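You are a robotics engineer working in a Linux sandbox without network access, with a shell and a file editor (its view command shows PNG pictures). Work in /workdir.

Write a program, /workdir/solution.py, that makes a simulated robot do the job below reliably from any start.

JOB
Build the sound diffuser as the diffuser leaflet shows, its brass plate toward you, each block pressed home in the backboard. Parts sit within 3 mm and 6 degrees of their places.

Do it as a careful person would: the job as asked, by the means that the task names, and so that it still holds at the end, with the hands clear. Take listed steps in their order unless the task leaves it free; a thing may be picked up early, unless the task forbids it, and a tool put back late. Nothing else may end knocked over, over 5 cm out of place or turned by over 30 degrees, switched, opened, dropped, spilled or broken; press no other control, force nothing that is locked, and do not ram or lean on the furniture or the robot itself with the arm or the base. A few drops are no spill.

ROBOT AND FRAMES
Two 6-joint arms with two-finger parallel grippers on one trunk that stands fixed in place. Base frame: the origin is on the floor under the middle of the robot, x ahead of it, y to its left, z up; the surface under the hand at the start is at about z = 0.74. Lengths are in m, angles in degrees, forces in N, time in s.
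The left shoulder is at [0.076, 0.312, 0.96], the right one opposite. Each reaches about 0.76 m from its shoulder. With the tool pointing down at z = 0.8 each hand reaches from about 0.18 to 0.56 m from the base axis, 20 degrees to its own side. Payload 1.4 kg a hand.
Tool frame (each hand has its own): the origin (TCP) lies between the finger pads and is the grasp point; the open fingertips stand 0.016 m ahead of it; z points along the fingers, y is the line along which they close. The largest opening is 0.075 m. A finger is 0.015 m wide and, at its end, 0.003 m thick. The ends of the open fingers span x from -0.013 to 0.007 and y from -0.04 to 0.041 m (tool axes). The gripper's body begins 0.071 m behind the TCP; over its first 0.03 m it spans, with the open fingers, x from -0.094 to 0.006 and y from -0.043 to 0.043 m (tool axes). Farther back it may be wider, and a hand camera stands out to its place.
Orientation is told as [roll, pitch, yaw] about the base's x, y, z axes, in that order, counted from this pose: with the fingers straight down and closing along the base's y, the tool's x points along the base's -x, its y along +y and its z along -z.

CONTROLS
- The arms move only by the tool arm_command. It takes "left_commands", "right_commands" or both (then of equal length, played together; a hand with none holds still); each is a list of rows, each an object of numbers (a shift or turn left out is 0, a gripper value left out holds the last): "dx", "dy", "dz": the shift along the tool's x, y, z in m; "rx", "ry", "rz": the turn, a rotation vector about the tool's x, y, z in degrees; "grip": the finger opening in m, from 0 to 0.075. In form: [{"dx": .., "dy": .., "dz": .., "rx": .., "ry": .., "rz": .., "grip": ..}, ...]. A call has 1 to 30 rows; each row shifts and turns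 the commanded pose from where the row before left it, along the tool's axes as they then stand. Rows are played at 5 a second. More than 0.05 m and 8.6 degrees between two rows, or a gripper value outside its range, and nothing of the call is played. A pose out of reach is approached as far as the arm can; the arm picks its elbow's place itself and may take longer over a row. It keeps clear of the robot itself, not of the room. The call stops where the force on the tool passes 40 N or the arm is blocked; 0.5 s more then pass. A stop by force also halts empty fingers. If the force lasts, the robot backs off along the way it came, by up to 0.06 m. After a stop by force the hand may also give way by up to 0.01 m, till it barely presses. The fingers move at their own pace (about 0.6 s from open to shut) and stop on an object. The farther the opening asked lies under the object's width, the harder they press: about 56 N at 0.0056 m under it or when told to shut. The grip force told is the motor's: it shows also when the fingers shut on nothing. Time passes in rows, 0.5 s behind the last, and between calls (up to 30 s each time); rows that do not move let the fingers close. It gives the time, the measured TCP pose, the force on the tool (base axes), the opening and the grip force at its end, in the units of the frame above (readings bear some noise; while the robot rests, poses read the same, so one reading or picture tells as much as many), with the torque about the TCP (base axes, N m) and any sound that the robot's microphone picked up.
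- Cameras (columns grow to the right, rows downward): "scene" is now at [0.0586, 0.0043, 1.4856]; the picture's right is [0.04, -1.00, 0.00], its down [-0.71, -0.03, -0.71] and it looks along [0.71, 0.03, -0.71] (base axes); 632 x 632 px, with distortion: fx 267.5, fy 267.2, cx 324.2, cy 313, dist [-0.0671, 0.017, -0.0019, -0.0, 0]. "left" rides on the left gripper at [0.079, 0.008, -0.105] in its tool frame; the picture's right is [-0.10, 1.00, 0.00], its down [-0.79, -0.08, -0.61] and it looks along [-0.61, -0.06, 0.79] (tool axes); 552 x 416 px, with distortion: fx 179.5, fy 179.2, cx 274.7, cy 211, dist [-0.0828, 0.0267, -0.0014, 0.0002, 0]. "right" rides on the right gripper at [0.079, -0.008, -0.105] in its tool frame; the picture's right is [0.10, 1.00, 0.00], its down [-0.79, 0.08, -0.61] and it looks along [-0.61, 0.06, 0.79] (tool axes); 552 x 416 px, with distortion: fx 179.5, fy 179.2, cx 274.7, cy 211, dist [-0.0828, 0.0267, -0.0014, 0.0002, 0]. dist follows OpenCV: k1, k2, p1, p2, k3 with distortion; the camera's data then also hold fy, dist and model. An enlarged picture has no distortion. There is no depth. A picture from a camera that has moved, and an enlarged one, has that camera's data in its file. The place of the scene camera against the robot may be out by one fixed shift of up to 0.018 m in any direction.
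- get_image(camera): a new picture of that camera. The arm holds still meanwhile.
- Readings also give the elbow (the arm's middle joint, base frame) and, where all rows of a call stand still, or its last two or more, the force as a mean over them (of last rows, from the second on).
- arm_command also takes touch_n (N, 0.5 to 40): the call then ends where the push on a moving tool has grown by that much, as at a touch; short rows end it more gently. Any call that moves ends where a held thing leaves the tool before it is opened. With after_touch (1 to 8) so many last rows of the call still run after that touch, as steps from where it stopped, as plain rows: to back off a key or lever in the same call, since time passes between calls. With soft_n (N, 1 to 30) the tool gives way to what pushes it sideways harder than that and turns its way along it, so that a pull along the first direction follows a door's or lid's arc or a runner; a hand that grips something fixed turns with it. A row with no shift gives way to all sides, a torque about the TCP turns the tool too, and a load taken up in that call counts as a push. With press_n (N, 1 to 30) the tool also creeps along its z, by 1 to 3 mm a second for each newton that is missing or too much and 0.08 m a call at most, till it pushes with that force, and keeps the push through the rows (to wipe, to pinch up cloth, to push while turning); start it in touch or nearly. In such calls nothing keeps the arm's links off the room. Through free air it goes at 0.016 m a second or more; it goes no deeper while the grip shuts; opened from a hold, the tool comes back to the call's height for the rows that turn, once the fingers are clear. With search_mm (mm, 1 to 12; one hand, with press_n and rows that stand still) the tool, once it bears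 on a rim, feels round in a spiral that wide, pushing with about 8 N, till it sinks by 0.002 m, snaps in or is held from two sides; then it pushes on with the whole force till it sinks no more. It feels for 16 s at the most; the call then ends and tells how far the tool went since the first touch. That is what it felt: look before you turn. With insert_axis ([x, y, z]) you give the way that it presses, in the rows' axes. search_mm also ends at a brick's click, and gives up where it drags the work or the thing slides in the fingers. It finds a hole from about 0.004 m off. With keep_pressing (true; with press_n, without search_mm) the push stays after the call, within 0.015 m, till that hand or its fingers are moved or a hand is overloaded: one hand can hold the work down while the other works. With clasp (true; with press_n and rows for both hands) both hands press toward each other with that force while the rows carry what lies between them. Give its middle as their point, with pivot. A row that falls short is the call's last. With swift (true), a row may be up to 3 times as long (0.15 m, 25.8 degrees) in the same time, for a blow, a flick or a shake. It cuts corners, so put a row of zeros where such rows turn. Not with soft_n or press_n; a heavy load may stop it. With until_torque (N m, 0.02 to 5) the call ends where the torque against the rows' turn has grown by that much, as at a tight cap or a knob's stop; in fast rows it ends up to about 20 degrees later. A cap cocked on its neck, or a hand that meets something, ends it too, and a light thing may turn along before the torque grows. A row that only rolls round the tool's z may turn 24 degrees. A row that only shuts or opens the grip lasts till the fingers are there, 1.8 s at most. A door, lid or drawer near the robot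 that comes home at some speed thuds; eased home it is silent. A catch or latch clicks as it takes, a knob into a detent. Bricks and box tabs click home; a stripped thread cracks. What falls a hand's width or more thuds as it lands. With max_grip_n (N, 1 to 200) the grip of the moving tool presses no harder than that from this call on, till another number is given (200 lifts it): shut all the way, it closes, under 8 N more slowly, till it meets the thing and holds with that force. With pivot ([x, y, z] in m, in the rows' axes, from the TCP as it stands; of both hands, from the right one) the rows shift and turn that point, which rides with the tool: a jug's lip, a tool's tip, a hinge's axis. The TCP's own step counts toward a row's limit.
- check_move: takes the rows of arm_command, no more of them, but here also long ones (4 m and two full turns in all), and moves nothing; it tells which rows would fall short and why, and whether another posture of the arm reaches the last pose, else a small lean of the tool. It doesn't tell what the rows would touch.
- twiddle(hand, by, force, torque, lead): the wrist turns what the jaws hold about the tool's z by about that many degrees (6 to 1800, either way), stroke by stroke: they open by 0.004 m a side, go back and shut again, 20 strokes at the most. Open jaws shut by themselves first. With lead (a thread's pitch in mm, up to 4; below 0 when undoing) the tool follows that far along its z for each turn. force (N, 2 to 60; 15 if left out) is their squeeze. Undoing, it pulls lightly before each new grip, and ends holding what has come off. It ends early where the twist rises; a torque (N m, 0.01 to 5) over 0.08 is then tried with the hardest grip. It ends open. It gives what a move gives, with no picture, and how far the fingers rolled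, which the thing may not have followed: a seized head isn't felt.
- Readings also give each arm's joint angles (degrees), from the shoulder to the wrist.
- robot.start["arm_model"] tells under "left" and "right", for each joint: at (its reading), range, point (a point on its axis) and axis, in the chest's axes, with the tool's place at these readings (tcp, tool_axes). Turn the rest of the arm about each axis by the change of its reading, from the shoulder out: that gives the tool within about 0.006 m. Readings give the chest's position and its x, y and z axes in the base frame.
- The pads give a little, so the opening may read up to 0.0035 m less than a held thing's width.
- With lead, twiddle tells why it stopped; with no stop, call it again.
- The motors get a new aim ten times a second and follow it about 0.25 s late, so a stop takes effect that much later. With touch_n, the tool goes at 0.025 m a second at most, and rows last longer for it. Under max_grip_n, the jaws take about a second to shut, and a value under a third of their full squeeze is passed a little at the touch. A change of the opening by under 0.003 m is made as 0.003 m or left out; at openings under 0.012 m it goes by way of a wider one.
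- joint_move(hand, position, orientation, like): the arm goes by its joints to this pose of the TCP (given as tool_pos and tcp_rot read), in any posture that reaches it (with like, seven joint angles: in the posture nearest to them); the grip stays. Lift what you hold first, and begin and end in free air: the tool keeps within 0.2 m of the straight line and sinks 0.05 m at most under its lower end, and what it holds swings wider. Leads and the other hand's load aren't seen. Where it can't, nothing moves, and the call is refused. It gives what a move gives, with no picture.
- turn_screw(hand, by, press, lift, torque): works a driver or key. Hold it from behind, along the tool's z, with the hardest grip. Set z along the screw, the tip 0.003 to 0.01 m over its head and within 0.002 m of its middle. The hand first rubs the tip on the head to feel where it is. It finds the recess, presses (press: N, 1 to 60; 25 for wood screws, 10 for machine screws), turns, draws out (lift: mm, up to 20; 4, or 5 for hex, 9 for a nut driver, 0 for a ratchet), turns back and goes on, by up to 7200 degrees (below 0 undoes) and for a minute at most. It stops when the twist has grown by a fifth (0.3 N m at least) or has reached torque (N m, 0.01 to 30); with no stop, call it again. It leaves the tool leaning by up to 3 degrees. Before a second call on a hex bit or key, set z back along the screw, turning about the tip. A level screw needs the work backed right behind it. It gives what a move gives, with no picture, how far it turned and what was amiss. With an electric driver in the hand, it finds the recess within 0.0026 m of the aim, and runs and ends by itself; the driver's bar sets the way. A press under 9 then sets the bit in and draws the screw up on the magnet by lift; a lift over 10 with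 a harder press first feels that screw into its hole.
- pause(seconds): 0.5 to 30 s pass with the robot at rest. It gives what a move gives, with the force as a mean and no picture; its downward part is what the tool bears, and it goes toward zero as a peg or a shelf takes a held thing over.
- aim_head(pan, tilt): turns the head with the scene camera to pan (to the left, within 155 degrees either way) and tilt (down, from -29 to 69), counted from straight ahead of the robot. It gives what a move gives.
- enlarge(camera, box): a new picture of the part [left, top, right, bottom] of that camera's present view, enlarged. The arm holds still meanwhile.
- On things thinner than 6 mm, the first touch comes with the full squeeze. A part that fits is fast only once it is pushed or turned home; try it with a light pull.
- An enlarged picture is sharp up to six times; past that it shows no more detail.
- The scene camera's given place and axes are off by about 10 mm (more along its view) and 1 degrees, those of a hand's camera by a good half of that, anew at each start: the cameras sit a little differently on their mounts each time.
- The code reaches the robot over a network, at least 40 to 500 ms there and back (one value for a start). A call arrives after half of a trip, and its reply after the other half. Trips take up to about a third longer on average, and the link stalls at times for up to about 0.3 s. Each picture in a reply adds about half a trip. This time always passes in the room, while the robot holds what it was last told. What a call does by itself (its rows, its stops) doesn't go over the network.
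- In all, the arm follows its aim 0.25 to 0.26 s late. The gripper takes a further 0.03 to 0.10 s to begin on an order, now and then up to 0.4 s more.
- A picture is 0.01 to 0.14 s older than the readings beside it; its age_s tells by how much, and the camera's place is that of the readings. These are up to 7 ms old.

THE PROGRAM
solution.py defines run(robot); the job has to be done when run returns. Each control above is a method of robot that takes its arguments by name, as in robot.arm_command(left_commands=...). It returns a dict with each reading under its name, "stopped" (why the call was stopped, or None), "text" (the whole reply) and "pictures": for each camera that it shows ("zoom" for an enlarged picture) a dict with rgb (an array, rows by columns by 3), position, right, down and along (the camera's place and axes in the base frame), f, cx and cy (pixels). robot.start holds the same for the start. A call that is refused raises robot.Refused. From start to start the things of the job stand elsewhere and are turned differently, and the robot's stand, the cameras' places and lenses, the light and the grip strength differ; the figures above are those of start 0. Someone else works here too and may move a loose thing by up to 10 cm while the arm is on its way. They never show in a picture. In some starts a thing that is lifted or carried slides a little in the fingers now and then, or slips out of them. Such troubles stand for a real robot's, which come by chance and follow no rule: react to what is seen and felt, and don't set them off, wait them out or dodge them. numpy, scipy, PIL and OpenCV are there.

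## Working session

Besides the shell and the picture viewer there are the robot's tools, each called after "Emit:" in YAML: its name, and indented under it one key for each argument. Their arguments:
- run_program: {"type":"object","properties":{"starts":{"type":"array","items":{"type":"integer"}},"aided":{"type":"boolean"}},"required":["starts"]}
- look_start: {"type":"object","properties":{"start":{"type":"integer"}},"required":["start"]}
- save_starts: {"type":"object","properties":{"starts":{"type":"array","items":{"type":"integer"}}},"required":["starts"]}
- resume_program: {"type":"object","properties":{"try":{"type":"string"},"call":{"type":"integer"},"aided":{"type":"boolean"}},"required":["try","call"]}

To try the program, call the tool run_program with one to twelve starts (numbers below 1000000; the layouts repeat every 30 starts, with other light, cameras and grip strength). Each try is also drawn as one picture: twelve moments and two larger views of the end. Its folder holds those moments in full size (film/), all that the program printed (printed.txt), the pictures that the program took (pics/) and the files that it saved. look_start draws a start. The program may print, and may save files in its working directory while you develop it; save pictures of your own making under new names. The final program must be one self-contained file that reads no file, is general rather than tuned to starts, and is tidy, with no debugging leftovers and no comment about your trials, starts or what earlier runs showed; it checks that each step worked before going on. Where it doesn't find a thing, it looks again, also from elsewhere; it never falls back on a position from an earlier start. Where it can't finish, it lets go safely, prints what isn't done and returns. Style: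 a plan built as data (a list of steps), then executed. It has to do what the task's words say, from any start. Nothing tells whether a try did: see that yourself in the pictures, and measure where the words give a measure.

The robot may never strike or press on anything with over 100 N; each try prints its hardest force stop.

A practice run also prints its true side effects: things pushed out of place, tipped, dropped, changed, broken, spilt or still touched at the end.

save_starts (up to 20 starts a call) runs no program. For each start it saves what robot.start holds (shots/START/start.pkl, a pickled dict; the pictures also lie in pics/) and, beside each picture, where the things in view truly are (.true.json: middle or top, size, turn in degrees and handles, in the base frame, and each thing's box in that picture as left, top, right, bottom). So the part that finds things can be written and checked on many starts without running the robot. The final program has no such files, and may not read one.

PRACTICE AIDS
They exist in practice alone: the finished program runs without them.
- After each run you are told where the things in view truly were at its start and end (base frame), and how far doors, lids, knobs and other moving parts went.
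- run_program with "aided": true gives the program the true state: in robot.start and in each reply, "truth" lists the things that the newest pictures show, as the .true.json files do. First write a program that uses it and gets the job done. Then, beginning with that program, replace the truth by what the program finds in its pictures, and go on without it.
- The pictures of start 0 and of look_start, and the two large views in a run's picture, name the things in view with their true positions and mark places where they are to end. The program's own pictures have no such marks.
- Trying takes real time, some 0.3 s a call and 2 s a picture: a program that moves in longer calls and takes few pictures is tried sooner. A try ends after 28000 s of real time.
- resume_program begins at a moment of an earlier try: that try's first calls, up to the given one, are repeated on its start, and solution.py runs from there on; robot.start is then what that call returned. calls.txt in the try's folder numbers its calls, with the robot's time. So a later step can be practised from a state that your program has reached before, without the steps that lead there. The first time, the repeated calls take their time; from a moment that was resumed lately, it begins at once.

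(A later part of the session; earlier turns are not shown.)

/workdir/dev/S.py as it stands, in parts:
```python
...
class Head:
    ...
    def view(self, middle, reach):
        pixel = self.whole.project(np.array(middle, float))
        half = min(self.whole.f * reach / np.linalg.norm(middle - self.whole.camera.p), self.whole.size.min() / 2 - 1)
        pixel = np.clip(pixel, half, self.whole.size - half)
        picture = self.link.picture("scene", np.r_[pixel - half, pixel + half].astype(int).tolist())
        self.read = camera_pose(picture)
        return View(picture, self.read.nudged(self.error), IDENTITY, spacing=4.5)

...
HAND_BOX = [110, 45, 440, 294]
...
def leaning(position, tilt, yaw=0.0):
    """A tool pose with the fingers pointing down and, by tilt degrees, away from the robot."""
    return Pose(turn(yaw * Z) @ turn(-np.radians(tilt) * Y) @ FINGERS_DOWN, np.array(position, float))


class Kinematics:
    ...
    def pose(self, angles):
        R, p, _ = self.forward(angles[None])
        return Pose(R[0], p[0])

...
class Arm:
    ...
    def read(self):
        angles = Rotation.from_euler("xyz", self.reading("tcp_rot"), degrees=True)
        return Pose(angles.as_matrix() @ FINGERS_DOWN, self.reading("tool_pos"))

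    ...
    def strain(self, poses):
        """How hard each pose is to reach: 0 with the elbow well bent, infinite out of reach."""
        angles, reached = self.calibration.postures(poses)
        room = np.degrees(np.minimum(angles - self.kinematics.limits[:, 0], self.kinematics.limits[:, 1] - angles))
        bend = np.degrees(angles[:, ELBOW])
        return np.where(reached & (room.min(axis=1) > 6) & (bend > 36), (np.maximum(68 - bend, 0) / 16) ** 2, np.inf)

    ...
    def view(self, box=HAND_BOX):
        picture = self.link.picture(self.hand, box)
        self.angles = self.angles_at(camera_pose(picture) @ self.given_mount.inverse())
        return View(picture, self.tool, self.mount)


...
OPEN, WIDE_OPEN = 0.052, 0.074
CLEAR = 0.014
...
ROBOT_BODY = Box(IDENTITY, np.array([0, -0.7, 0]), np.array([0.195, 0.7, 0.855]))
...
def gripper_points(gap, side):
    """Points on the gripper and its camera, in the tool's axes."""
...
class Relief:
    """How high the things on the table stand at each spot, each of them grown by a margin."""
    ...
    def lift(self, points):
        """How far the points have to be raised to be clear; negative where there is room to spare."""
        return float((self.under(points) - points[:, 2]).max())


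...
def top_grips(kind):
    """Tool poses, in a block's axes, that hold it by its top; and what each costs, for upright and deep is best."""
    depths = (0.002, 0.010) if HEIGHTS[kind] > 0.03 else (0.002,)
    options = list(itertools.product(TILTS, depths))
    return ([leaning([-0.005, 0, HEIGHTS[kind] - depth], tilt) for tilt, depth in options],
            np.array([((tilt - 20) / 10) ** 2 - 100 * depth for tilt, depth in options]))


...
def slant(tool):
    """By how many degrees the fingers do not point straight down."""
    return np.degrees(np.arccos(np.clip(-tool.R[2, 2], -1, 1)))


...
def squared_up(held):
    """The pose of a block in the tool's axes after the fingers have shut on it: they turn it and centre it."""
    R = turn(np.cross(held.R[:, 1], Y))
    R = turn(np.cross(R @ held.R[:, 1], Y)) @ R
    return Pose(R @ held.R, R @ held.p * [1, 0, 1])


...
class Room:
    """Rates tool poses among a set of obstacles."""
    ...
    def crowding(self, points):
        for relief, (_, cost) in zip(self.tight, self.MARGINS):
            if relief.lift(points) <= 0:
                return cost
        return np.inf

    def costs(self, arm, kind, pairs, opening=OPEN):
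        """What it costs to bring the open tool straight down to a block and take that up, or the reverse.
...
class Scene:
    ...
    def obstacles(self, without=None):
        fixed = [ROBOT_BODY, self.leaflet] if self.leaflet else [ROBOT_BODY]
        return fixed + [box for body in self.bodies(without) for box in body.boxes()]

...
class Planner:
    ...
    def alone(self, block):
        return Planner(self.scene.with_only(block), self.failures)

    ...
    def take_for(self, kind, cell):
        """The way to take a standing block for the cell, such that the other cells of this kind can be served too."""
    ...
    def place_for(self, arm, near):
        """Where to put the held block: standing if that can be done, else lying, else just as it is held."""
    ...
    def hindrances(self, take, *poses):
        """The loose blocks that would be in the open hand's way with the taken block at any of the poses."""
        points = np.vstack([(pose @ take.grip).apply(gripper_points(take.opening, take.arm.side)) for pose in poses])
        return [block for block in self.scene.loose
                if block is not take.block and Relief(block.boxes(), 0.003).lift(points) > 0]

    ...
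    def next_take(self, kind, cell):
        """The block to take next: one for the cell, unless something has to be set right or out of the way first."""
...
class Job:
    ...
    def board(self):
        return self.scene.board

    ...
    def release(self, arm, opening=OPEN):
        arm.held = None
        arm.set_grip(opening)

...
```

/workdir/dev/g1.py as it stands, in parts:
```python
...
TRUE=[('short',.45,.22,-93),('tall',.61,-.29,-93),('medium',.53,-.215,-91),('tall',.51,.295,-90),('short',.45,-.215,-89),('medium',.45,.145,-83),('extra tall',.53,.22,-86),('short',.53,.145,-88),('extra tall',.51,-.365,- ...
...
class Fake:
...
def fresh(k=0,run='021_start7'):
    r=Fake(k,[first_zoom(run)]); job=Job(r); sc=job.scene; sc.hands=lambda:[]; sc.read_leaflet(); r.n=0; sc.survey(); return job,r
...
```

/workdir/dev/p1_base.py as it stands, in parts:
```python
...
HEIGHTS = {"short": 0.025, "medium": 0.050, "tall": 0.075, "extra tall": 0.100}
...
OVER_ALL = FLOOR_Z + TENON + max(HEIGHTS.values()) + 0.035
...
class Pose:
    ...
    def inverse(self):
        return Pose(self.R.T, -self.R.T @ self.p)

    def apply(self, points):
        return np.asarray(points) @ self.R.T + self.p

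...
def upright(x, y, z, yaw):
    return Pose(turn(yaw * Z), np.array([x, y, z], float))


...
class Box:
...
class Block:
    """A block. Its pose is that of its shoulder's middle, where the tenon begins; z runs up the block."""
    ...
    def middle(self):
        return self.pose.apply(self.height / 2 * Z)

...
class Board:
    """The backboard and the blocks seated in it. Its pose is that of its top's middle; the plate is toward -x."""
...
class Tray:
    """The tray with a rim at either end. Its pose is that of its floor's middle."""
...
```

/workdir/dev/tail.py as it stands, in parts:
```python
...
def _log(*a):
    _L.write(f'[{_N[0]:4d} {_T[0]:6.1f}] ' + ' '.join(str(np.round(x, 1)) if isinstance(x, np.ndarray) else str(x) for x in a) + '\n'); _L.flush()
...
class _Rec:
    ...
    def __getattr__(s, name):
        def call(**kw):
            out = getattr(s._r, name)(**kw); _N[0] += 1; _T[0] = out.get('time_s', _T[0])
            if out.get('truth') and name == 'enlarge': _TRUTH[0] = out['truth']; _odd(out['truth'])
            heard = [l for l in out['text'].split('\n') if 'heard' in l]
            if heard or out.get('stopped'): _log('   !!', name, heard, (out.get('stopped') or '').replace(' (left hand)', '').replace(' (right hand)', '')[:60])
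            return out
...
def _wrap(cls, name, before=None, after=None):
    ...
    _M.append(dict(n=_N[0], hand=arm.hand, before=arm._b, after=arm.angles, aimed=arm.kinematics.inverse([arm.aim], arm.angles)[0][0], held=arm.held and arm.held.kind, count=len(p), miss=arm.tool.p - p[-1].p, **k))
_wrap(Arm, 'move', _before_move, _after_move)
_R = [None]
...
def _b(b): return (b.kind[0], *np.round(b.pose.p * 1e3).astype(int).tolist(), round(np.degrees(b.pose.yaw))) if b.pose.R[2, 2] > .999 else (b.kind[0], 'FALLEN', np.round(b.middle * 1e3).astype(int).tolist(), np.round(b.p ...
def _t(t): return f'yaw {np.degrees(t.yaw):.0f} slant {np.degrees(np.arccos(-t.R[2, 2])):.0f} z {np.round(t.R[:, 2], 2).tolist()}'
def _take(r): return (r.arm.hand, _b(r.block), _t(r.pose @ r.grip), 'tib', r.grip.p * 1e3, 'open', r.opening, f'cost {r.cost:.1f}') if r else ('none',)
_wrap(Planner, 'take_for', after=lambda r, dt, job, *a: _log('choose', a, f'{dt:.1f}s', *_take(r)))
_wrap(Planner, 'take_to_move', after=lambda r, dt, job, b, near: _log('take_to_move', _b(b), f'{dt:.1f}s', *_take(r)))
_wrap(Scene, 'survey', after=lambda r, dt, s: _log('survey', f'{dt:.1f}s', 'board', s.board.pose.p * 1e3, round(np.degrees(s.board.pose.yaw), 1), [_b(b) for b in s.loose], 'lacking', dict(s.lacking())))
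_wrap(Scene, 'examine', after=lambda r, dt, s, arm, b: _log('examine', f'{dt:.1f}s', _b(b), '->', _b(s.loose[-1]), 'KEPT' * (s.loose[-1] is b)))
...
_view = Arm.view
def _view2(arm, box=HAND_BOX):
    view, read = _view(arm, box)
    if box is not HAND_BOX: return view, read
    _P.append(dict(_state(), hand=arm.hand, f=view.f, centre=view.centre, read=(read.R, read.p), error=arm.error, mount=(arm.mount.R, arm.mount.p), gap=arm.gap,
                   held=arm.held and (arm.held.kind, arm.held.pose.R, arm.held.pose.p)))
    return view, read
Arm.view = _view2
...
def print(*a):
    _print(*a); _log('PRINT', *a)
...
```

```bash
cd /workdir/dev; cat p4_survey.py; cat g1.py; cat h1.py; cat e12x.py; cat build.sh show.sh
```

```text
# ---------------------------------------------------------------- finding the things

# How many times brighter than the backboard's top each wood is in red, green and blue: facing up, facing sideways.
WOOD = {"short": ((3.1, 3.1, 2.2), (1.56, 1.32, 0.78)), "medium": ((2.25, 0.89, 0.81), (1.24, 0.37, 0.23)),
        "tall": ((2.5, 1.85, 1.02), (1.35, 0.85, 0.28)), "extra tall": ((1.09, 0.63, 0.58), (0.62, 0.33, 0.19))}
WOOD_SPREAD = ((0.22, 0.16, 0.24), (0.55, 0.28, 0.40))
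# The tones that the leaflet's plan view prints for each kind, and for no block, against their mean.
INK = {"short": (0.62, -0.31, 0.08), "medium": (-0.29, 0.57, -0.22), "tall": (0.16, -0.03, 0.38),
       "extra tall": (-0.55, 0.01, -0.26), None: (-0.59, -0.39, -0.40)}
ALL_CELLS = list(itertools.product(range(ROWS), range(COLUMNS)))
# The ways in which a block's body can stand, lean or lie, about 15 degrees apart.
ATTITUDES = np.array([Rotation.from_euler("ZYZ", [heading, tilt, roll], degrees=True).as_matrix()
                      for tilt, step in ((0, 360), (15, 45), (30, 30), (45, 20), (60, 18), (75, 15), (90, 10))
                      for heading in range(0, 360 if tilt < 90 else 180, step) for roll in range(0, 90, 15)])
UPRIGHT = ATTITUDES[:6]


def tone(rgb):
    """Brightness, red over green and green over blue, as logarithms."""
    return np.log(np.minimum(rgb, 255) + 4.0) @ np.array([[1 / 3, 1, 0], [1 / 3, -1, 1], [1 / 3, 0, -1]])


def board_colour(view, board, solids):
    """The colour of the backboard's top, from the bare strips round and between the sockets."""
    points = board.pose.apply([[x, y, 0] for x in np.array([-1.5, -0.5, 0.5, 1.62]) * PITCH
                               for y in np.linspace(-0.112, 0.112, 17)])
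    seen = view.holds(view.project(points)) & ~hidden(view.camera.p, points, solids)
    return np.median(view.colours(points[seen][None])[0], axis=0) if seen.any() else None


def wood_match(colours, kind, sideways, reference):
    """How well colours agree with a face of that kind of block (0 to 1); gloss can throw them far off."""
    miss = (tone(colours) - tone(reference * WOOD[kind][sideways])) / WOOD_SPREAD[sideways]
    return 1 / (1 + np.sum(miss ** 2, axis=-1) ** 1.5 / 12)


def colour_support(view, block, solids, reference):
    """How well the parts of the block's faces that show have the block's colour."""
    low, high = block_extent(block.kind)
    shares = np.array(list(itertools.product((0.2, 0.5, 0.8), repeat=3)))
    points, sideways = [], []
    for axis, end in itertools.product(range(3), (0, 1)):
        face = shares[shares[:, axis] == 0.5]
        face[:, axis] = end
        face, normal = block.pose.apply(low + face * (high - low)), block.pose.R[:, axis] * (2 * end - 1)
        sight = view.camera.p - face.mean(axis=0)
        if normal @ sight > 0.2 * np.linalg.norm(sight):
            points.append(face)
            sideways += [normal[2] < 0.6] * len(face)
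    points, sideways = np.concatenate(points), np.array(sideways)
    seen = view.holds(view.project(points)) & ~hidden(view.camera.p, points, solids)
    colours = view.colours(points[None])[0]
    match = np.where(sideways, *(wood_match(colours, block.kind, side, reference) for side in (1, 0)))
    return match[seen].sum() / max(seen.sum(), 1)


def edge_agreement(view, block, solids):
    """For each point on the block's edges that should show, how clearly the picture has an edge there."""
    points = edge_points(view, block, solids + solids_of([block]))
    return find_edges(view, *projected_edges(view, block.pose, points)[1:], 1.5)[1] if len(points) else np.zeros(0)


def without_edges(view, bodies, solids):
    """The view with the edges of these bodies wiped out."""
    keep = np.ones(view.rgb.shape[:2], np.float32)
    for body in bodies:
        _, pixels, normals, _ = projected_edges(view, body.pose, edge_points(view, body, solids))
        along = 0.8 * view.spacing * normals[:, ::-1] * [1, -1]
        cv2.polylines(keep, np.stack([pixels - along, pixels + along], axis=1).round().astype(np.int32), False, 0, 4)
    rest, keep = copy.copy(view), cv2.GaussianBlur(keep, (0, 0), 1.0)[..., None]
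    rest.gx, rest.gy, rest.maps = view.gx * keep, view.gy * keep, {}
    return rest


def overlaps(block, boxes):
    inner = block.pose.apply(box_corners(*(block_extent(block.kind) + [[0.008], [-0.008]])))
    inner = np.vstack([inner, (inner + block.middle) / 2])
    return any(box.distance(inner).min() < 0 for box in boxes)


class Search:
    """Looks in one picture for blocks among the bodies that are known."""

    def __init__(self, view, known, hiding, reference):
        self.view, self.reference = view, reference
        self.solids = solids_of(known) + hiding
        self.rest = without_edges(view, known, self.solids)
        self.relief = Relief([box for body in known if not isinstance(body, Block) for box in body.boxes()], 0)

    def template_support(self, kind, attitudes, spots, maps, colour):
        """How well a block in each attitude fits with its middle at each of the spots, which lie close together."""
        view, (width, height) = self.view, self.view.size
        low, high = block_extent(kind) - HEIGHTS[kind] / 2 * Z
        edges = np.repeat(box_edges(low, high), 4, axis=0)
        spans = edges[:, 1] - edges[:, 0]
        points, spans, one_face, other_face, inner = (vectors @ attitudes.transpose(0, 2, 1) for vectors in (
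            edges[:, 0] + np.tile([0.15, 0.38, 0.62, 0.85], 12)[:, None] * spans, spans, edges[:, 2], edges[:, 3],
            box_corners(low / 2, high / 2)))
        pixel = spots.mean(axis=0)
        ground = min(self.relief.under(view.ground_point(pixel, FLOOR_Z + 0.03)), FLOOR_Z + BOARD[2])
        rise = np.abs(attitudes[:, 2]) @ high + TENON * (attitudes[:, 2, 2] > 0.95)
        middles = view.ground_point(pixel, ground + rise)[:, None]
        pixels, sight = view.project(middles + points), view.camera.p - middles - points
        along = view.project(middles + points + 0.01 * spans) - pixels
        weights = np.linalg.norm(along, axis=-1) ** 0.5 * (np.maximum((sight * one_face).sum(axis=-1),
                                                                      (sight * other_face).sum(axis=-1)) > 0)
        layers = np.round(np.arctan2(along[..., 0], -along[..., 1]) * 8 / np.pi).astype(int) % 8 * width * height

        def under(image, places, offset=0):
            steps = offset + np.round(places - pixel).astype(int) @ [1, width]
            return image.take((spots @ [1, width])[:, None, None] + steps, mode="clip")

        edge = np.einsum("sap,ap->sa", under(maps, pixels, layers), np.float32(weights / weights.sum(axis=1)[:, None]))
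        return edge * (0.5 + 0.5 * under(colour, view.project(middles + inner)).mean(axis=-1))

    def proposals(self, kind, attitudes, within, count):
        """The likeliest pixels and attitudes for a block of the kind, among the places that pass the test."""
        view = self.view
        side = view.f * SIDE / np.linalg.norm(view.ground_point(view.size / 2, FLOOR_Z + SIDE) - view.camera.p)
        stride, maps = max(int(side / 11), 2), self.rest.edge_maps(round(max(side / 16, 1.5), 1))
        colour = np.float32(np.maximum(*(wood_match(view.rgb, kind, face, self.reference) for face in (0, 1))))
        promise = (cv2.blur(cv2.dilate(maps.max(axis=0), np.ones((2 * stride,) * 2)), (int(1.5 * side),) * 2)
                   * cv2.blur(0.4 + colour, (int(side / 2),) * 2))
        spots = np.argwhere(promise[::stride, ::stride] > 0.06)[:, ::-1] * stride
        spots = spots[within(view.ground_point(spots, FLOOR_Z + 0.03))]
        spots = spots[np.argsort(-promise[spots[:, 1], spots[:, 0]])[:3_000_000 // len(attitudes)]]
        tiles = spots // int(2 * side) @ [1, 1000]
        scores, flat = np.zeros((len(spots), len(attitudes))), is_flat(attitudes)
        for tile in set(tiles):
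            scores[tiles == tile] = self.template_support(kind, attitudes, spots[tiles == tile], maps, colour)
        scores *= np.where(flat, 1.15, 1)
        for _ in range(count if len(spots) else 0):
            spot, way = np.unravel_index(scores.argmax(), scores.shape)
            yield spots[spot], attitudes[way]
            apart = np.linalg.norm(spots - spots[spot], axis=1) / side
            alike = np.abs(attitudes.transpose(0, 2, 1) @ attitudes[way])[:, ::2].max(axis=2).min(axis=1) > 0.93
            alike &= np.abs(attitudes[:, :, 2] @ attitudes[way][:, 2]) > 0.93
            scores[np.ix_(apart < 0.4, alike & (flat <= flat[way]))] = 0
            scores[apart < 1] *= 0.93

    def rested(self, block, level):
        """Slides the block along the line of sight till it rests at the level; tells if something bears it there."""
        sight = block.middle - self.view.camera.p
        block.pose = block.pose.shifted(sight * (level - block.corners()[:, 2].min()) / sight[2])
        feet = block.corners()[block.corners()[:, 2] < level + 0.006]
        feet = np.vstack([feet + share * (block.middle - feet) for share in (0, 0.2, 0.6)])
        return np.any(np.abs(self.relief.under(feet) - level) < 0.003)

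    def fitted(self, block):
        freedom = spread(0.005, 0, 0, 8) if is_flat(block.pose.R) else spread(0.005, 0.004, 8, 8)
        fit(self.view, FIXED, [(block, freedom)], lambda: self.solids + solids_of([block]), narrowing(4))
        return block

    def near(self, block):
        """A block like this one, close by, that fits the picture best."""
        twin = Block(block.kind, block.pose)
        pose_search(self.view, twin, self.solids, [block.pose], grid(0.0121, 0.0015))
        return self.fitted(twin)

    def candidates(self, kind, attitudes, within, count):
        """The proposals fitted to the picture, each on all that could bear it and with its tenon at the likelier end."""
        view = self.view
        for pixel, attitude in self.proposals(kind, attitudes, within, count):
            beneath = view.ground_point(pixel, np.arange(FLOOR_Z, OVER_ALL, 0.01))[:, None] + grid(0.031, 0.03)
            for level in np.unique(self.relief.under(beneath)):
                block = Block(kind, Pose(attitude, view.ground_point(pixel, level) - attitude[:, 2] * HEIGHTS[kind] / 2))
                ends = [self.fitted(end) for end in (block, block.turned_over()) if self.rested(end, level)]
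                if ends:
                    yield max(ends, key=lambda end: np.sum(edge_agreement(view, end, self.solids) - 0.4))

    def rating(self, block, others=()):
        """How sure it is (0 to 1) that the picture shows this block, where the other blocks may hide parts of it."""
        solids = self.solids + solids_of(others)
        edges = edge_agreement(self.view, block, solids) + edge_agreement(self.rest, block, solids)
        side = self.view.f * SIDE / np.linalg.norm(block.middle - self.view.camera.p) / self.view.spacing
        colour = colour_support(self.view, block, solids, self.reference)
        return edges.sum() / 2 / (len(edges) + 1.5 * side) * (2 + colour) / 3 * (1.1 if is_flat(block.pose.R) else 1)


def best_blocks(candidates, wanted, obstacles):
    """Takes the surest of the candidates, each a block and the search that found it, up to the wanted counts.

    Longer blocks go first where it is close, since the end of one can pass for a shorter block.
    """
    searches = {block: search for block, search in candidates if not overlaps(block, obstacles)}
    ratings = {block: search.rating(block) for block, search in searches.items()}
    found = []
    while ratings and max(ratings.values()) > 0.5:
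        best = max(ratings, key=lambda block: (ratings[block] > 0.5) * (ratings[block] + 1.2 * block.height))
        found.append(best)
        enough = sum(block.kind == best.kind for block in found) == wanted[best.kind]
        for block in list(ratings):
            near = np.linalg.norm(block.middle - best.middle) < 0.15
            if enough and block.kind == best.kind or near and overlaps(block, best.boxes()):
                del ratings[block]
            elif near:
                ratings[block] = searches[block].rating(block, found)
    return found


def quadrilaterals(rgb):
    """The corners of dark four-sided patches on a bright ground, clockwise from the upper left."""
    blue = cv2.GaussianBlur(rgb[..., 2], (0, 0), 0.7)
    paper = cv2.dilate(blue, np.ones((25, 25)))
    for share in (0.5, 0.6, 0.7):
        for contour in cv2.findContours((blue < share * paper).astype(np.uint8), cv2.RETR_LIST,
                                        cv2.CHAIN_APPROX_SIMPLE)[0]:
            area = cv2.contourArea(contour)
            if area > 500 and cv2.contourArea(contour, oriented=True) < 0:
                points = contour[:, 0].astype(np.float32)
                corners = points[(points @ np.array([[-1, 1, 1, -1], [-1, -1, 1, 1]])).argmax(axis=0)]
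                if 0.9 < cv2.contourArea(corners) / area < 1.1:
                    yield corners


def read_plan_view(view):
    """The leaflet's view from above: its kinds by cell and its corners in the picture, or None."""
    x, y = BOARD[:2] / 2
    frame = np.float32([[x, y], [x, -y], [-x, -y], [-x, y]])
    spots = np.array([cell_offset(cell) + grid(0.0091, 0.009) for cell in ALL_CELLS])[..., :2]
    best, least = None, 12.0
    for corners in quadrilaterals(view.rgb):
        tones = tone(sample(view.rgb, cv2.perspectiveTransform(spots, cv2.getPerspectiveTransform(frame, corners))))
        miss = tones[:, :, None] - tones.mean(axis=(0, 1)) - np.array(list(INK.values()))
        for _ in range(3):
            cost = np.sum((miss / [0.2, 0.12, 0.15]) ** 2, axis=-1).mean(axis=1)
            miss = miss - miss[np.arange(len(cost)), :, cost.argmin(axis=1)].mean(axis=(0, 1))
        kinds = [list(INK)[k] for k in cost.argmin(axis=1)]
        if set(kinds) >= set(HEIGHTS) and cost.min(axis=1).max() < least:
            best = {cell: kind for cell, kind in zip(ALL_CELLS, kinds) if kind}, corners
            least = cost.min(axis=1).max()
    return best


class Head:
    """The head camera. It takes enlarged pictures of parts of the table and keeps what its place was off by."""

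    def __init__(self, link):
        self.link, self.error, self.whole, self.read = link, np.zeros(6), None, None

    def aim(self, pan, tilt):
        self.link.call("aim_head", pan=pan, tilt=tilt)
        picture = self.link.call("get_image", camera="scene")["pictures"]["scene"]
        self.whole = View(picture, camera_pose(picture), IDENTITY)

    def view(self, middle, reach):
        pixel = self.whole.project(np.array(middle, float))
        half = min(self.whole.f * reach / np.linalg.norm(middle - self.whole.camera.p), self.whole.size.min() / 2 - 1)
        pixel = np.clip(pixel, half, self.whole.size - half)
        picture = self.link.picture("scene", np.r_[pixel - half, pixel + half].astype(int).tolist())
        self.read = camera_pose(picture)
        return View(picture, self.read.nudged(self.error), IDENTITY, spacing=4.5)

    def note_sighting(self, view):
        self.error = self.read.twist_to(view.rig)
from S import *
import S,glob,json,pickle,time,sys
np.set_printoptions(precision=1,suppress=True,linewidth=200)
TRUE=[('short',.45,.22,-93),('tall',.61,-.29,-93),('medium',.53,-.215,-91),('tall',.51,.295,-90),('short',.45,-.215,-89),('medium',.45,.145,-83),('extra tall',.53,.22,-86),('short',.53,.145,-88),('extra tall',.51,-.365,-83),('tall',.45,-.29,-94),('short',.61,.145,-95),('extra tall',.61,.22,-88),('medium',.61,-.215,-96),('tall',.53,-.29,-97)]
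def pic(f):
    j=json.load(open(f)); j['rgb']=cv2.imread(f[:-5]+'.png')[...,::-1].copy(); return j
class Fake:
    Refused=Exception
    def __init__(s,k,pics): s.start=pickle.load(open(f'../shots/{k}/start.pkl','rb'));s.pics=pics;s.n=0
    def aim_head(s,**k): return dict(text='')
    def get_image(s,camera): return dict(s.start,text='')
    def enlarge(s,camera,box): s.n+=1; return {'pictures':{'zoom':s.pics[0]},'text':''}
def first_zoom(run): return pic(sorted(glob.glob(f'../runs/{run}/pics/*_zoom.json'))[0])
def fresh(k=0,run='021_start7'):
    r=Fake(k,[first_zoom(run)]); job=Job(r); sc=job.scene; sc.hands=lambda:[]; sc.read_leaflet(); r.n=0; sc.survey(); return job,r
if __name__=='__main__':
  seen=set()
  for run in sorted(glob.glob('../runs/01[5-9]_*')+glob.glob('../runs/02*'))[::-1]:
    run=run.split('/')[-1]; k=int(run.split('start')[1])
    if k in seen: continue
    seen.add(k); t=time.time(); job,r=fresh(k%30,run); sc=job.scene; W=np.array([.52,-.035])-sc.board.pose.p[:2]
    e=[min((np.r_[(b.pose.p[:2]+W-[x,y])*1e3,(np.degrees(b.pose.yaw)-yaw+45)%90-45] for kk,x,y,yaw in TRUE if kk==b.kind),key=lambda v:np.linalg.norm(v[:2])) for b in sc.loose]
    print(run,len(sc.loose),sum(b.standing for b in sc.loose),'views',r.n,f'{time.time()-t:.1f}s','max',np.abs(e).max(0),'rms',np.sqrt(np.mean(np.square(e),0)))
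from dd import *
from g1 import Fake
from g2 import centre
F={**pickle.load(open('found0.pkl','rb')),**pickle.load(open('found1.pkl','rb'))}
def job_for(d):
    job=Job(Fake(0,[])); sc=scene_of(d); sc.arms=job.arms; job.scene=sc; W=Pose(np.eye(3),offset(d))
    for b in sc.bodies()+[sc.leaflet]: b.pose=W@b.pose
    return job,W
def desc(job,b,take,near):
    if not take: return 'NONE'
    T=take.pose@take.grip; grip=squared_up(take.grip.inverse()).inverse(); start=T@grip.inverse()
    for name,A in (('stand',STANDING),('lie',LYING)):
        c,goal=job.best_place(take.arm,b,grip,start,A,near)
        if goal: break
    G=goal@grip
    return f"{take.arm.hand} cost {take.cost:.1f} open {take.opening} skew {np.degrees(np.arccos(min(1,take.grip.R[1,1]))):.0f} yaw {np.degrees(T.yaw):.0f} tilt {np.degrees(np.arccos(-T.R[2,2]))*np.sign(T.R[2,0]*-1):.0f} -> {name} {goal.p[:2]} yaw {np.degrees(G.yaw):.0f} tilt {np.degrees(np.arccos(-G.R[2,2]))*np.sign(G.R[2,0]*-1):.0f} cost {c:.1f}"
if __name__=='__main__':
  for s,i,d in records():
    if s not in eval(sys.argv[1]): continue
    old=[p for k,R,p in F[s,i-1]] if i else []
    new=[(k,R,p) for k,R,p in F[s,i] if not any(np.allclose(p,q) for q in old)]
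    job,W=job_for(d); B=[Block(k,W@Pose(R,p)) for k,R,p in new]; job.scene.loose+=B
    for b in B:
        t0=time.time(); take=job.plan_move(b,0.0)
        print(s,i,b.kind[0],b.middle,'tilt',round(np.degrees(np.arccos(np.clip(b.pose.R[2,2],-1,1)))),'head',round(np.degrees(np.arctan2(b.pose.R[1,2],b.pose.R[0,2]))),'|',desc(job,b,take,0.0),f'{time.time()-t0:.0f}s',flush=True)

def _exp(robot):
    job = Job(robot); job.work_through(preparation(job)); L, R = job.arms; link = job.link; out = []
    def txt(): return ' | '.join(l for l in link.readings['text'].split('\n') if not l.startswith(('right_', 'left_', 'chest', 'head', 'time')))
    def rows_for(arm, pose):
        t = arm.aim.twist_to(pose); loc = np.r_[t[:3] @ arm.aim.R, np.degrees(t[3:] @ arm.aim.R)]
        return [dict(zip(("dx", "dy", "dz", "rx", "ry", "rz"), loc.tolist()))]
    # self-avoidance map
    for arm in (R,):
        for x, y, z, tilt, yaw in [(x, y, z, t, w) for z, t in ((.78, 45), (.78, 55), (.83, 70)) for x in (.29, .35) for y, w in ((-.1, 0), (-.1, 30), (0.0, 45), (0.05, 30), (-.2, 0), (-.2, 30), (-.3, 0), (-.42, 0), (-.42, -30))]:
            pose = leaning([x, y, z], tilt, np.radians(yaw)); ang, ok = arm.kinematics.inverse([pose])
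            r = robot.check_move(**{arm.hand + '_commands': rows_for(arm, pose)})
            _log('CHK', x, y, z, tilt, yaw, ok[0], np.degrees(ang[0]), r['text'][:260].replace('\n', ' | '))
    # side views
    for gap in (.075, .04):
        for name, Rm in (('side', np.c_[[-1, 0, 0], [0, 0, -1], [0, -1, 0]]), ('side2', np.c_[[0, 0, 1], [-1, 0, 0], [0, -1, 0]])):
            Rm = turn(np.radians(35) * Z) @ np.array(Rm, float)
            if np.linalg.det(Rm) < 0: Rm[:, 1] *= -1
            pose = Pose(Rm, np.array([.42, -.02, 1.02]))
            try:
                a = L.tool; L.move(*[a.nudged(a.twist_to(pose) * k / 8) for k in range(1, 9)], grip=gap, rests=3)
                v = job.scene.head.view(pose.apply([-.02, 0, -.07]), .17)
                out.append(dict(name=name, gap=L.gap, tool=(L.tool.R, L.tool.p), rgb=v.rgb.astype(np.uint8), f=v.f, centre=v.centre, rig=(v.rig.R, v.rig.p), mount=(v.mount.R, v.mount.p)))
            except Trouble as t: _log('T', t)
    pickle.dump(out, open('side.pkl', 'wb'))
    a = L.tool; pose = leaning([.3, .4, 1.0], 25); L.move(*[a.nudged(a.twist_to(pose) * k / 8) for k in range(1, 9)])
    # table touches
    for x, y, yaw, tilts in ((.27, -.1, 0, (0, -25, -35, -45, -52)), (.36, 0.0, 45, (0, 45, 55, 65, 75))):
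        for tilt in tilts:
            try:
                pose = leaning([x, y, .74], tilt, np.radians(yaw)); low = -(pose.apply(gripper_points(.056, -1))[:, 2].min() - .74)
                job.travel(R, pose.shifted((low + .04) * Z), grip=.056); job.scene.look(R)
                R.move(pose.shifted((low + .024) * Z), step=.01); rec = []
                for h in np.arange(.02, -.03, -.004):
                    R.move(pose.shifted((low + h) * Z), step=.005, free=False)
                    rec.append((round(h * 1e3), round((R.tool.apply(gripper_points(.056, -1))[:, 2].min() - .74) * 1e3, 1), round(float(R.reading('force')[2]))))
                    if R.reading('force')[2] > 9: break
                _log('TOUCH', tilt, 'low', round(low * 1e3), rec, txt())
                R.move(pose.shifted((low + .04) * Z))
            except Trouble as t: _log('T', tilt, t)
    # a blocked pose
    job.travel(R, leaning([.31, -.1, .83], 30)); 
    for tilt in (45, 55, 68):
        R.move(leaning([.31, -.1, .81], tilt)); _log('TXT', txt(), {k: v for k, v in link.readings.items() if k not in ('text', 'pictures', 'truth') and not k.startswith(('left', 'right', 'chest'))})
    R.move(leaning([.33, -.1, .86], 30)); _log('TXT', txt())
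_MAIN[0] = _exp
#!/bin/sh
cd /workdir/dev
cat p1_base.py p2_fit.py p3_hand_vision.py p4_survey.py p5_*.py p6_*.py p7_*.py > S.py 2>/dev/null
cat S.py $1 > ../solution.py
#!/bin/sh
# show.sh run from to
awk -v a=$2 -v b=$3 '{n=substr($0,2,4)+0} n>=a && n<=b' /workdir/runs/$1/log.txt | grep -v "    load" | sed 's/tcp-in-block/tib/; s/held //; s/gap 0.0 //; s/low \[\] //; s/(left hand).*//; s/(right hand).*//; s/  */ /g; s/\[ /[/g' | cut -c1-${4:-190}
```

```bash
cd /workdir/dev; python3 - <<'E'
s=open('tail.py').read()
s=s.replace("""            if heard or out.get('stopped'): _log(""","""            if 'out of reach' in out['text']: _log('   !! OUT OF REACH', [l for l in out['text'].split('\\n') if 'out of reach' in l][0][:200])
            if heard or out.get('stopped'): _log(""")
s=s.replace("""    view, read = _view(arm, box)
    if box is not HAND_BOX: return view, read
""","""    view = _view(arm, box); read = arm.kinematics.pose(arm.angles)
    if box is not HAND_BOX: return view
""").replace("""arm.held.pose.p)))
    return view, read""","""arm.held.pose.p), rig=(view.rig.R, view.rig.p)))
    return view""")
s=s.replace("""_wrap(Planner, 'take_for', after=lambda r, dt, job, *a: _log('choose', a, f'{dt:.1f}s', *_take(r)))
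_wrap(Planner, 'take_to_move', after=lambda r, dt, job, b, near: _log('take_to_move', _b(b), f'{dt:.1f}s', *_take(r)))
""","""_wrap(Planner, 'next_take', after=lambda r, dt, job, *a: _log('choose', a, f'{dt:.1f}s', *_take(r)))
_wrap(Planner, 'place_for', after=lambda r, dt, job, arm, near: _log('place_for', f'{dt:.1f}s', _b(Block(arm.held.kind, r.rest)), _t(r.release @ arm.held.pose.inverse()), f'cost {r.cost:.1f}'))
""")
s=s.replace("f'cost {r.cost:.1f}') if r else ('none',)","f'cost {r.cost:.1f}', 'near', r.near and round(r.near, 2)) if r else ('none',)")
s=s.replace("_wrap(Arm, 'move', _before_move, _after_move)","_wrap(Arm, 'move', _before_move, _after_move)")
open('tail.py','w').write(s)
E
./build.sh tail.py; cd ..; python3 -c "import solution"; cd dev
cat > m1.py <<'E'
"""offline planner scenarios"""
from g1 import *
_base=[None]
def nominal(seed=None):
    if _base[0] is None: _base[0]=fresh(7)[0]
    job=Job(Fake(7,[])); sc=job.scene; b=_base[0].scene; W=Pose(np.eye(3),np.r_[np.array([.52,-.035])-b.board.pose.p[:2],0])
    sc.design=b.design; sc.leaflet=Box(W@b.leaflet.pose,b.leaflet.low,b.leaflet.high)
    sc.board=Board(upright(.52,-.035,.772,0),b.design); sc.tray=Tray(upright(.56,-.035,.75,0))
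    sc.loose=[Block(k,upright(x,y,.762,np.radians(yaw+90))) for k,x,y,yaw in TRUE]
    for bl in sc.loose: bl.examined=True
    return job
def B(b): return f"{b.kind[0]}({b.middle[0]*1e3:.0f},{b.middle[1]*1e3:.0f})"+('' if b.standing else f" lying z={np.round(b.pose.R[:,2],2).tolist()}")
def T(t): return f"yaw {np.degrees(t.yaw):.0f} slant {slant(t):.0f}{'-' if t.R[0,2]<0 else ''}"
def simulate(job,steps=None,verbose=True,disturb=None):
    sc=job.scene; pl=job.planner; moves=0; worst=0; out=[]
    order=[(kind,cell) for kind in HEIGHTS for cell in sorted(sc.design) if sc.design[cell]==kind]
    for n,(kind,cell) in enumerate(order[:steps]):
        if cell in sc.board.seated: continue
        for it in range(8):
            t0=time.process_time(); take=pl.next_take(kind,cell); dt=time.process_time()-t0; worst=max(worst,dt)
            if not take: out.append(f'  {n} {kind} {cell} NO TAKE {dt:.1f}s'); return False,moves,worst,out
            line=f'  {n} {kind} {cell} {take.arm.hand} {B(take.block)} {T(take.tool)} open {take.opening} cost {take.cost:.1f} {dt:.1f}s'
            sc.loose.remove(take.block)
            if take.near is None:
                sc.board.seated[cell]=kind
                if verbose or take.cost>9: out.append(line)
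                break
            arm=take.arm; arm.held=Block(take.block.kind,squared_up(take.grip.inverse())); arm.angles=arm.kinematics.inverse([take.tool])[0][0]
            t0=time.process_time()
            try: place=pl.place_for(arm,take.near)
            except Trouble as t: out.append(line+' -> '+str(t)); return False,moves,worst,out
            nb=Block(take.block.kind,place.rest); nb.put_down=nb.examined=True; sc.loose.append(nb); moves+=1
            out.append(line+f' -> {B(nb)} {T(place.release@arm.held.pose.inverse())} cost {place.cost:.1f} {time.process_time()-t0:.1f}s'); arm.held=None
        else: out.append('  LOOP'); return False,moves,worst,out
    return True,moves,worst,out
if __name__=='__main__':
    job=nominal(); r=simulate(job); print(r[:3]); print('\n'.join(r[3]))
    for arm in job.arms:
        for name,p in (('park',leaning([0.30, 0.40 * arm.side, 1.0], 25)),('c1',leaning([.423-.15,.22*arm.side,OVER_ALL],0)),('c2',leaning([.423-.18,.28*arm.side,OVER_ALL],0)),('c3',leaning([.423-.2,.16*arm.side,OVER_ALL],0)),('c4',leaning([.423-.05,-.035+.17*arm.side,OVER_ALL+.03],10))):
            print(arm.hand,name,arm.strain([p]),Relief([ROBOT_BODY],CLEAR).lift(p.apply(gripper_points(.075,arm.side))))
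E
export OMP_NUM_THREADS=1 OPENBLAS_NUM_THREADS=1; time python3 m1.py
```

```text
(True, 2, 11.412298076999999)
  0 short (0, 1) left m(450,145) yaw 7 slant 15 open 0.055999999999999994 cost 1.6 11.4s -> m(363,445) yaw 0 slant 15 cost 0.1 0.1s
  0 short (0, 1) left e(610,220) yaw 2 slant 35 open 0.055999999999999994 cost 4.3 5.9s -> e(363,325) yaw -0 slant 35 cost 1.9 0.1s
  0 short (0, 1) left s(610,145) yaw -5 slant 35 open 0.052 cost 3.5 0.2s
  1 short (1, 3) left s(450,220) yaw -3 slant 40 open 0.052 cost 4.8 0.2s
  2 short (2, 0) left s(530,145) yaw 2 slant 20 open 0.052 cost 4.8 0.1s
  3 short (2, 4) right s(450,-215) yaw 1 slant 40 open 0.052 cost 4.8 0.1s
  4 medium (0, 3) right m(610,-215) yaw -6 slant 30 open 0.052 cost 0.1 0.3s
  5 medium (1, 0) left m(363,445) yaw -0 slant 25 open 0.052 cost -0.7 0.2s
  6 medium (2, 2) right m(530,-215) yaw -1 slant 20 open 0.052 cost -1.0 0.1s
  7 tall (0, 0) left t(510,295) yaw -0 slant 30 open 0.052 cost 1.5 0.3s
  8 tall (0, 4) right t(450,-290) yaw -4 slant 30 open 0.052 cost 0.9 0.3s
  9 tall (2, 1) right t(610,-290) yaw -3 slant 30 open 0.052 cost 0.9 0.2s
  10 tall (2, 3) right t(530,-290) yaw -7 slant 30 open 0.052 cost 0.9 0.1s
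  11 extra tall (0, 2) left e(363,325) yaw -0 slant 45 open 0.052 cost 6.9 0.3s
  12 extra tall (1, 1) left e(530,220) yaw 4 slant 40 open 0.052 cost 3.5 0.2s
  13 extra tall (1, 4) right e(510,-365) yaw 7 slant 25 open 0.052 cost -0.5 0.1s
left park [0.] -0.1804535758811765
left c1 [0.] -0.12499998235702514
left c2 [0.] -0.12499998235702514
left c3 [0.] -0.12499998235702514
left c4 [0.] -0.1550427228488923
right park [0.] -0.1804535758811765
right c1 [0.] -0.12499998235702514
right c2 [0.] -0.12499998235702514
right c3 [0.] -0.12499998235702514
right c4 [0.] -0.1550427228488923
real	0m26.796s
user	0m26.608s
sys	0m0.164s
```

```bash
cd /workdir/dev; cat > m2.py <<'E'
from m1 import *
job=nominal(); sc=job.scene; pl=job.planner
order=[(kind,cell) for kind in HEIGHTS for cell in sorted(sc.design) if sc.design[cell]==kind]
for kind,cell in order:
    take=pl.take_for(kind,cell); free=pl.alone(take.block).take_for(kind,cell)
    print(kind,cell,take.arm.hand,B(take.block),T(take.tool),round(take.cost,1),'| free',free.arm.hand,T(free.tool),round(free.cost,1),[B(b) for b in pl.hindrances(free,free.pose)])
    if kind=='short':
        for b in sc.loose:
            if b.kind==kind:
                room=Room(sc.obstacles(b)); grips,gc=top_grips(kind); pose=b.pose
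                print('    ',B(b),[room.crowding((pose@g).apply(gripper_points(OPEN,1 if b.pose.p[1]>0 else -1))) for g in grips],room.costs(job.arms[0 if b.pose.p[1]>0 else 1],kind,[(pose,g) for g in grips]))
    sc.loose.remove(take.block); sc.board.seated[cell]=kind
E
export OMP_NUM_THREADS=1 OPENBLAS_NUM_THREADS=1; python3 m2.py; grep choose ../runs/022_start13/log.txt | cut -c1-200
```

```text
short (0, 1) left s(610,145) yaw -5 slant 35 14.5 | free left yaw -5 slant 35 2.5 ['m(450,145)', 'e(610,220)']
     s(450,220) [1.0, 1.0, 0.0, 0.0, 0.0, 0.0, 0.0, 0.0] [1. 1. 0. 0. 0. 0. 0. 0.]
     s(450,-215) [4.0, 4.0, 4.0, 4.0, 1.0, 1.0, 0.0, 0.0] [4. 4. 4. 4. 1. 1. 0. 0.]
     s(530,145) [4.0, 4.0, 4.0, 4.0, 4.0, 4.0, 4.0, 4.0] [4. 4. 4. 4. 4. 4. 4. 4.]
     s(610,145) [12.0, 12.0, 12.0, 12.0, inf, inf, inf, inf] [ inf 14.9 12.5 12.   inf  inf  inf  inf]
short (1, 3) left s(450,220) yaw -3 slant 40 4.8 | free left yaw -3 slant 40 4.8 []
     s(450,220) [1.0, 1.0, 0.0, 0.0, 0.0, 0.0, 0.0, 0.0] [1. 1. 0. 0. 0. 0. 0. 0.]
     s(450,-215) [4.0, 4.0, 4.0, 4.0, 1.0, 1.0, 0.0, 0.0] [4. 4. 4. 4. 1. 1. 0. 0.]
     s(530,145) [4.0, 4.0, 4.0, 4.0, 4.0, 4.0, 4.0, 4.0] [4. 4. 4. 4. 4. 4. 4. 4.]
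short (2, 0) left s(530,145) yaw 2 slant 20 4.8 | free left yaw 2 slant 20 0.8 ['e(530,220)']
     s(450,-215) [4.0, 4.0, 4.0, 4.0, 1.0, 1.0, 0.0, 0.0] [4. 4. 4. 4. 1. 1. 0. 0.]
     s(530,145) [4.0, 4.0, 4.0, 4.0, 4.0, 4.0, 4.0, 4.0] [4. 4. 4. 4. 4. 4. 4. 4.]
short (2, 4) right s(450,-215) yaw 1 slant 40 4.8 | free right yaw 1 slant 20 0.8 ['t(450,-290)']
     s(450,-215) [4.0, 4.0, 4.0, 4.0, 1.0, 1.0, 0.0, 0.0] [4. 4. 4. 4. 1. 1. 0. 0.]
medium (0, 3) right m(610,-215) yaw -6 slant 30 0.1 | free right yaw -6 slant 30 0.1 []
medium (1, 0) left m(450,145) yaw 7 slant 25 -0.7 | free left yaw 7 slant 25 -0.7 []
medium (2, 2) right m(530,-215) yaw -1 slant 20 -1.0 | free right yaw -1 slant 20 -1.0 []
tall (0, 0) left t(510,295) yaw -0 slant 35 1.5 | free left yaw -0 slant 35 1.5 []
tall (0, 4) right t(450,-290) yaw -4 slant 30 0.9 | free right yaw -4 slant 30 0.9 []
tall (2, 1) right t(610,-290) yaw -3 slant 30 0.9 | free right yaw -3 slant 30 0.9 []
tall (2, 3) right t(530,-290) yaw -7 slant 30 0.9 | free right yaw -7 slant 30 0.9 []
extra tall (0, 2) left e(610,220) yaw 2 slant 45 6.9 | free left yaw 2 slant 45 6.9 []
extra tall (1, 1) left e(530,220) yaw 4 slant 40 3.5 | free left yaw 4 slant 40 3.5 []
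extra tall (1, 4) right e(510,-365) yaw 7 slant 25 -0.5 | free right yaw 7 slant 25 -0.5 []
[  18   26.4] choose ('short', (0, 1)) 0.2s left ('s', 599, 148, 762, -2) yaw -2 slant 35 z [0.57, -0.02, -0.82] tib [-5.  0. 23.] open 0.052 cost 0.0
[  44   68.7] choose ('short', (1, 3)) 0.1s left ('s', 519, 149, 762, 1) yaw 1 slant 35 z [0.57, 0.01, -0.82] tib [-5.  0. 23.] open 0.052 cost 0.0
[  62   96.3] choose ('short', (2, 0)) 0.1s left ('s', 442, 224, 762, -3) yaw -3 slant 20 z [0.34, -0.02, -0.94] tib [-5.  0. 23.] open 0.052 cost 0.0
[  79  118.8] choose ('short', (2, 4)) 0.1s right ('s', 434, -211, 762, -1) yaw -1 slant 20 z [0.34, -0.0, -0.94] tib [-5.  0. 23.] open 0.052 cost 0.0
[  99  143.2] choose ('medium', (0, 3)) 0.2s right ('m', 595, -214, 762, 82) yaw -8 slant 30 z [0.5, -0.07, -0.87] tib [-5.  0. 40.] open 0.052 cost 0.0
[ 119  172.0] choose ('medium', (1, 0)) 0.1s left ('m', 442, 150, 762, 6) yaw 6 slant 20 z [0.34, 0.04, -0.94] tib [-5.  0. 40.] open 0.052 cost 0.0
[ 142  203.5] choose ('medium', (2, 2)) 0.1s right ('m', 515, -212, 762, -2) yaw -2 slant 20 z [0.34, -0.01, -0.94] tib [-5.  0. 40.] open 0.052 cost 0.0
[ 162  229.2] choose ('tall', (0, 0)) 0.2s left ('t', 504, 299, 762, 0) yaw 0 slant 30 z [0.5, 0.0, -0.87] tib [-5.  0. 65.] open 0.052 cost 0.0
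[ 190  271.2] choose ('tall', (0, 4)) 0.2s right ('t', 514, -287, 762, 83) yaw -7 slant 30 z [0.5, -0.06, -0.87] tib [-5.  0. 73.] open 0.052 cost 0.0
[ 218  310.7] choose ('tall', (2, 1)) 0.1s right ('t', 434, -285, 762, -5) yaw -5 slant 30 z [0.5, -0.04, -0.87] tib [-5.  0. 73.] open 0.052 cost 0.0
[ 247  348.6] choose ('tall', (2, 3)) 0.1s right ('t', 594, -288, 762, -5) yaw -5 slant 30 z [0.5, -0.04, -0.87] tib [-5.  0. 73.] open 0.052 cost 0.0
[ 271  381.9] choose ('extra tall', (0, 2)) 0.2s left ('e', 603, 221, 762, 0) yaw 0 slant 45 z [0.71, 0.0, -0.71] tib [-5.  0. 90.] open 0.052 cost 0.0
[ 294  418.6] choose ('extra tall', (1, 1)) 0.1s left ('e', 523, 224, 762, 3) yaw 3 slant 35 z [0.57, 0.03, -0.82] tib [-5.  0. 90.] open 0.052 cost 0.0
[ 329  456.4] choose ('extra tall', (1, 4)) 0.1s right ('e', 493, -362, 762, 6) yaw 6 slant 25 z [0.42, 0.04, -0.91] tib [-5.  0. 90.] open 0.052 cost 0.0
```

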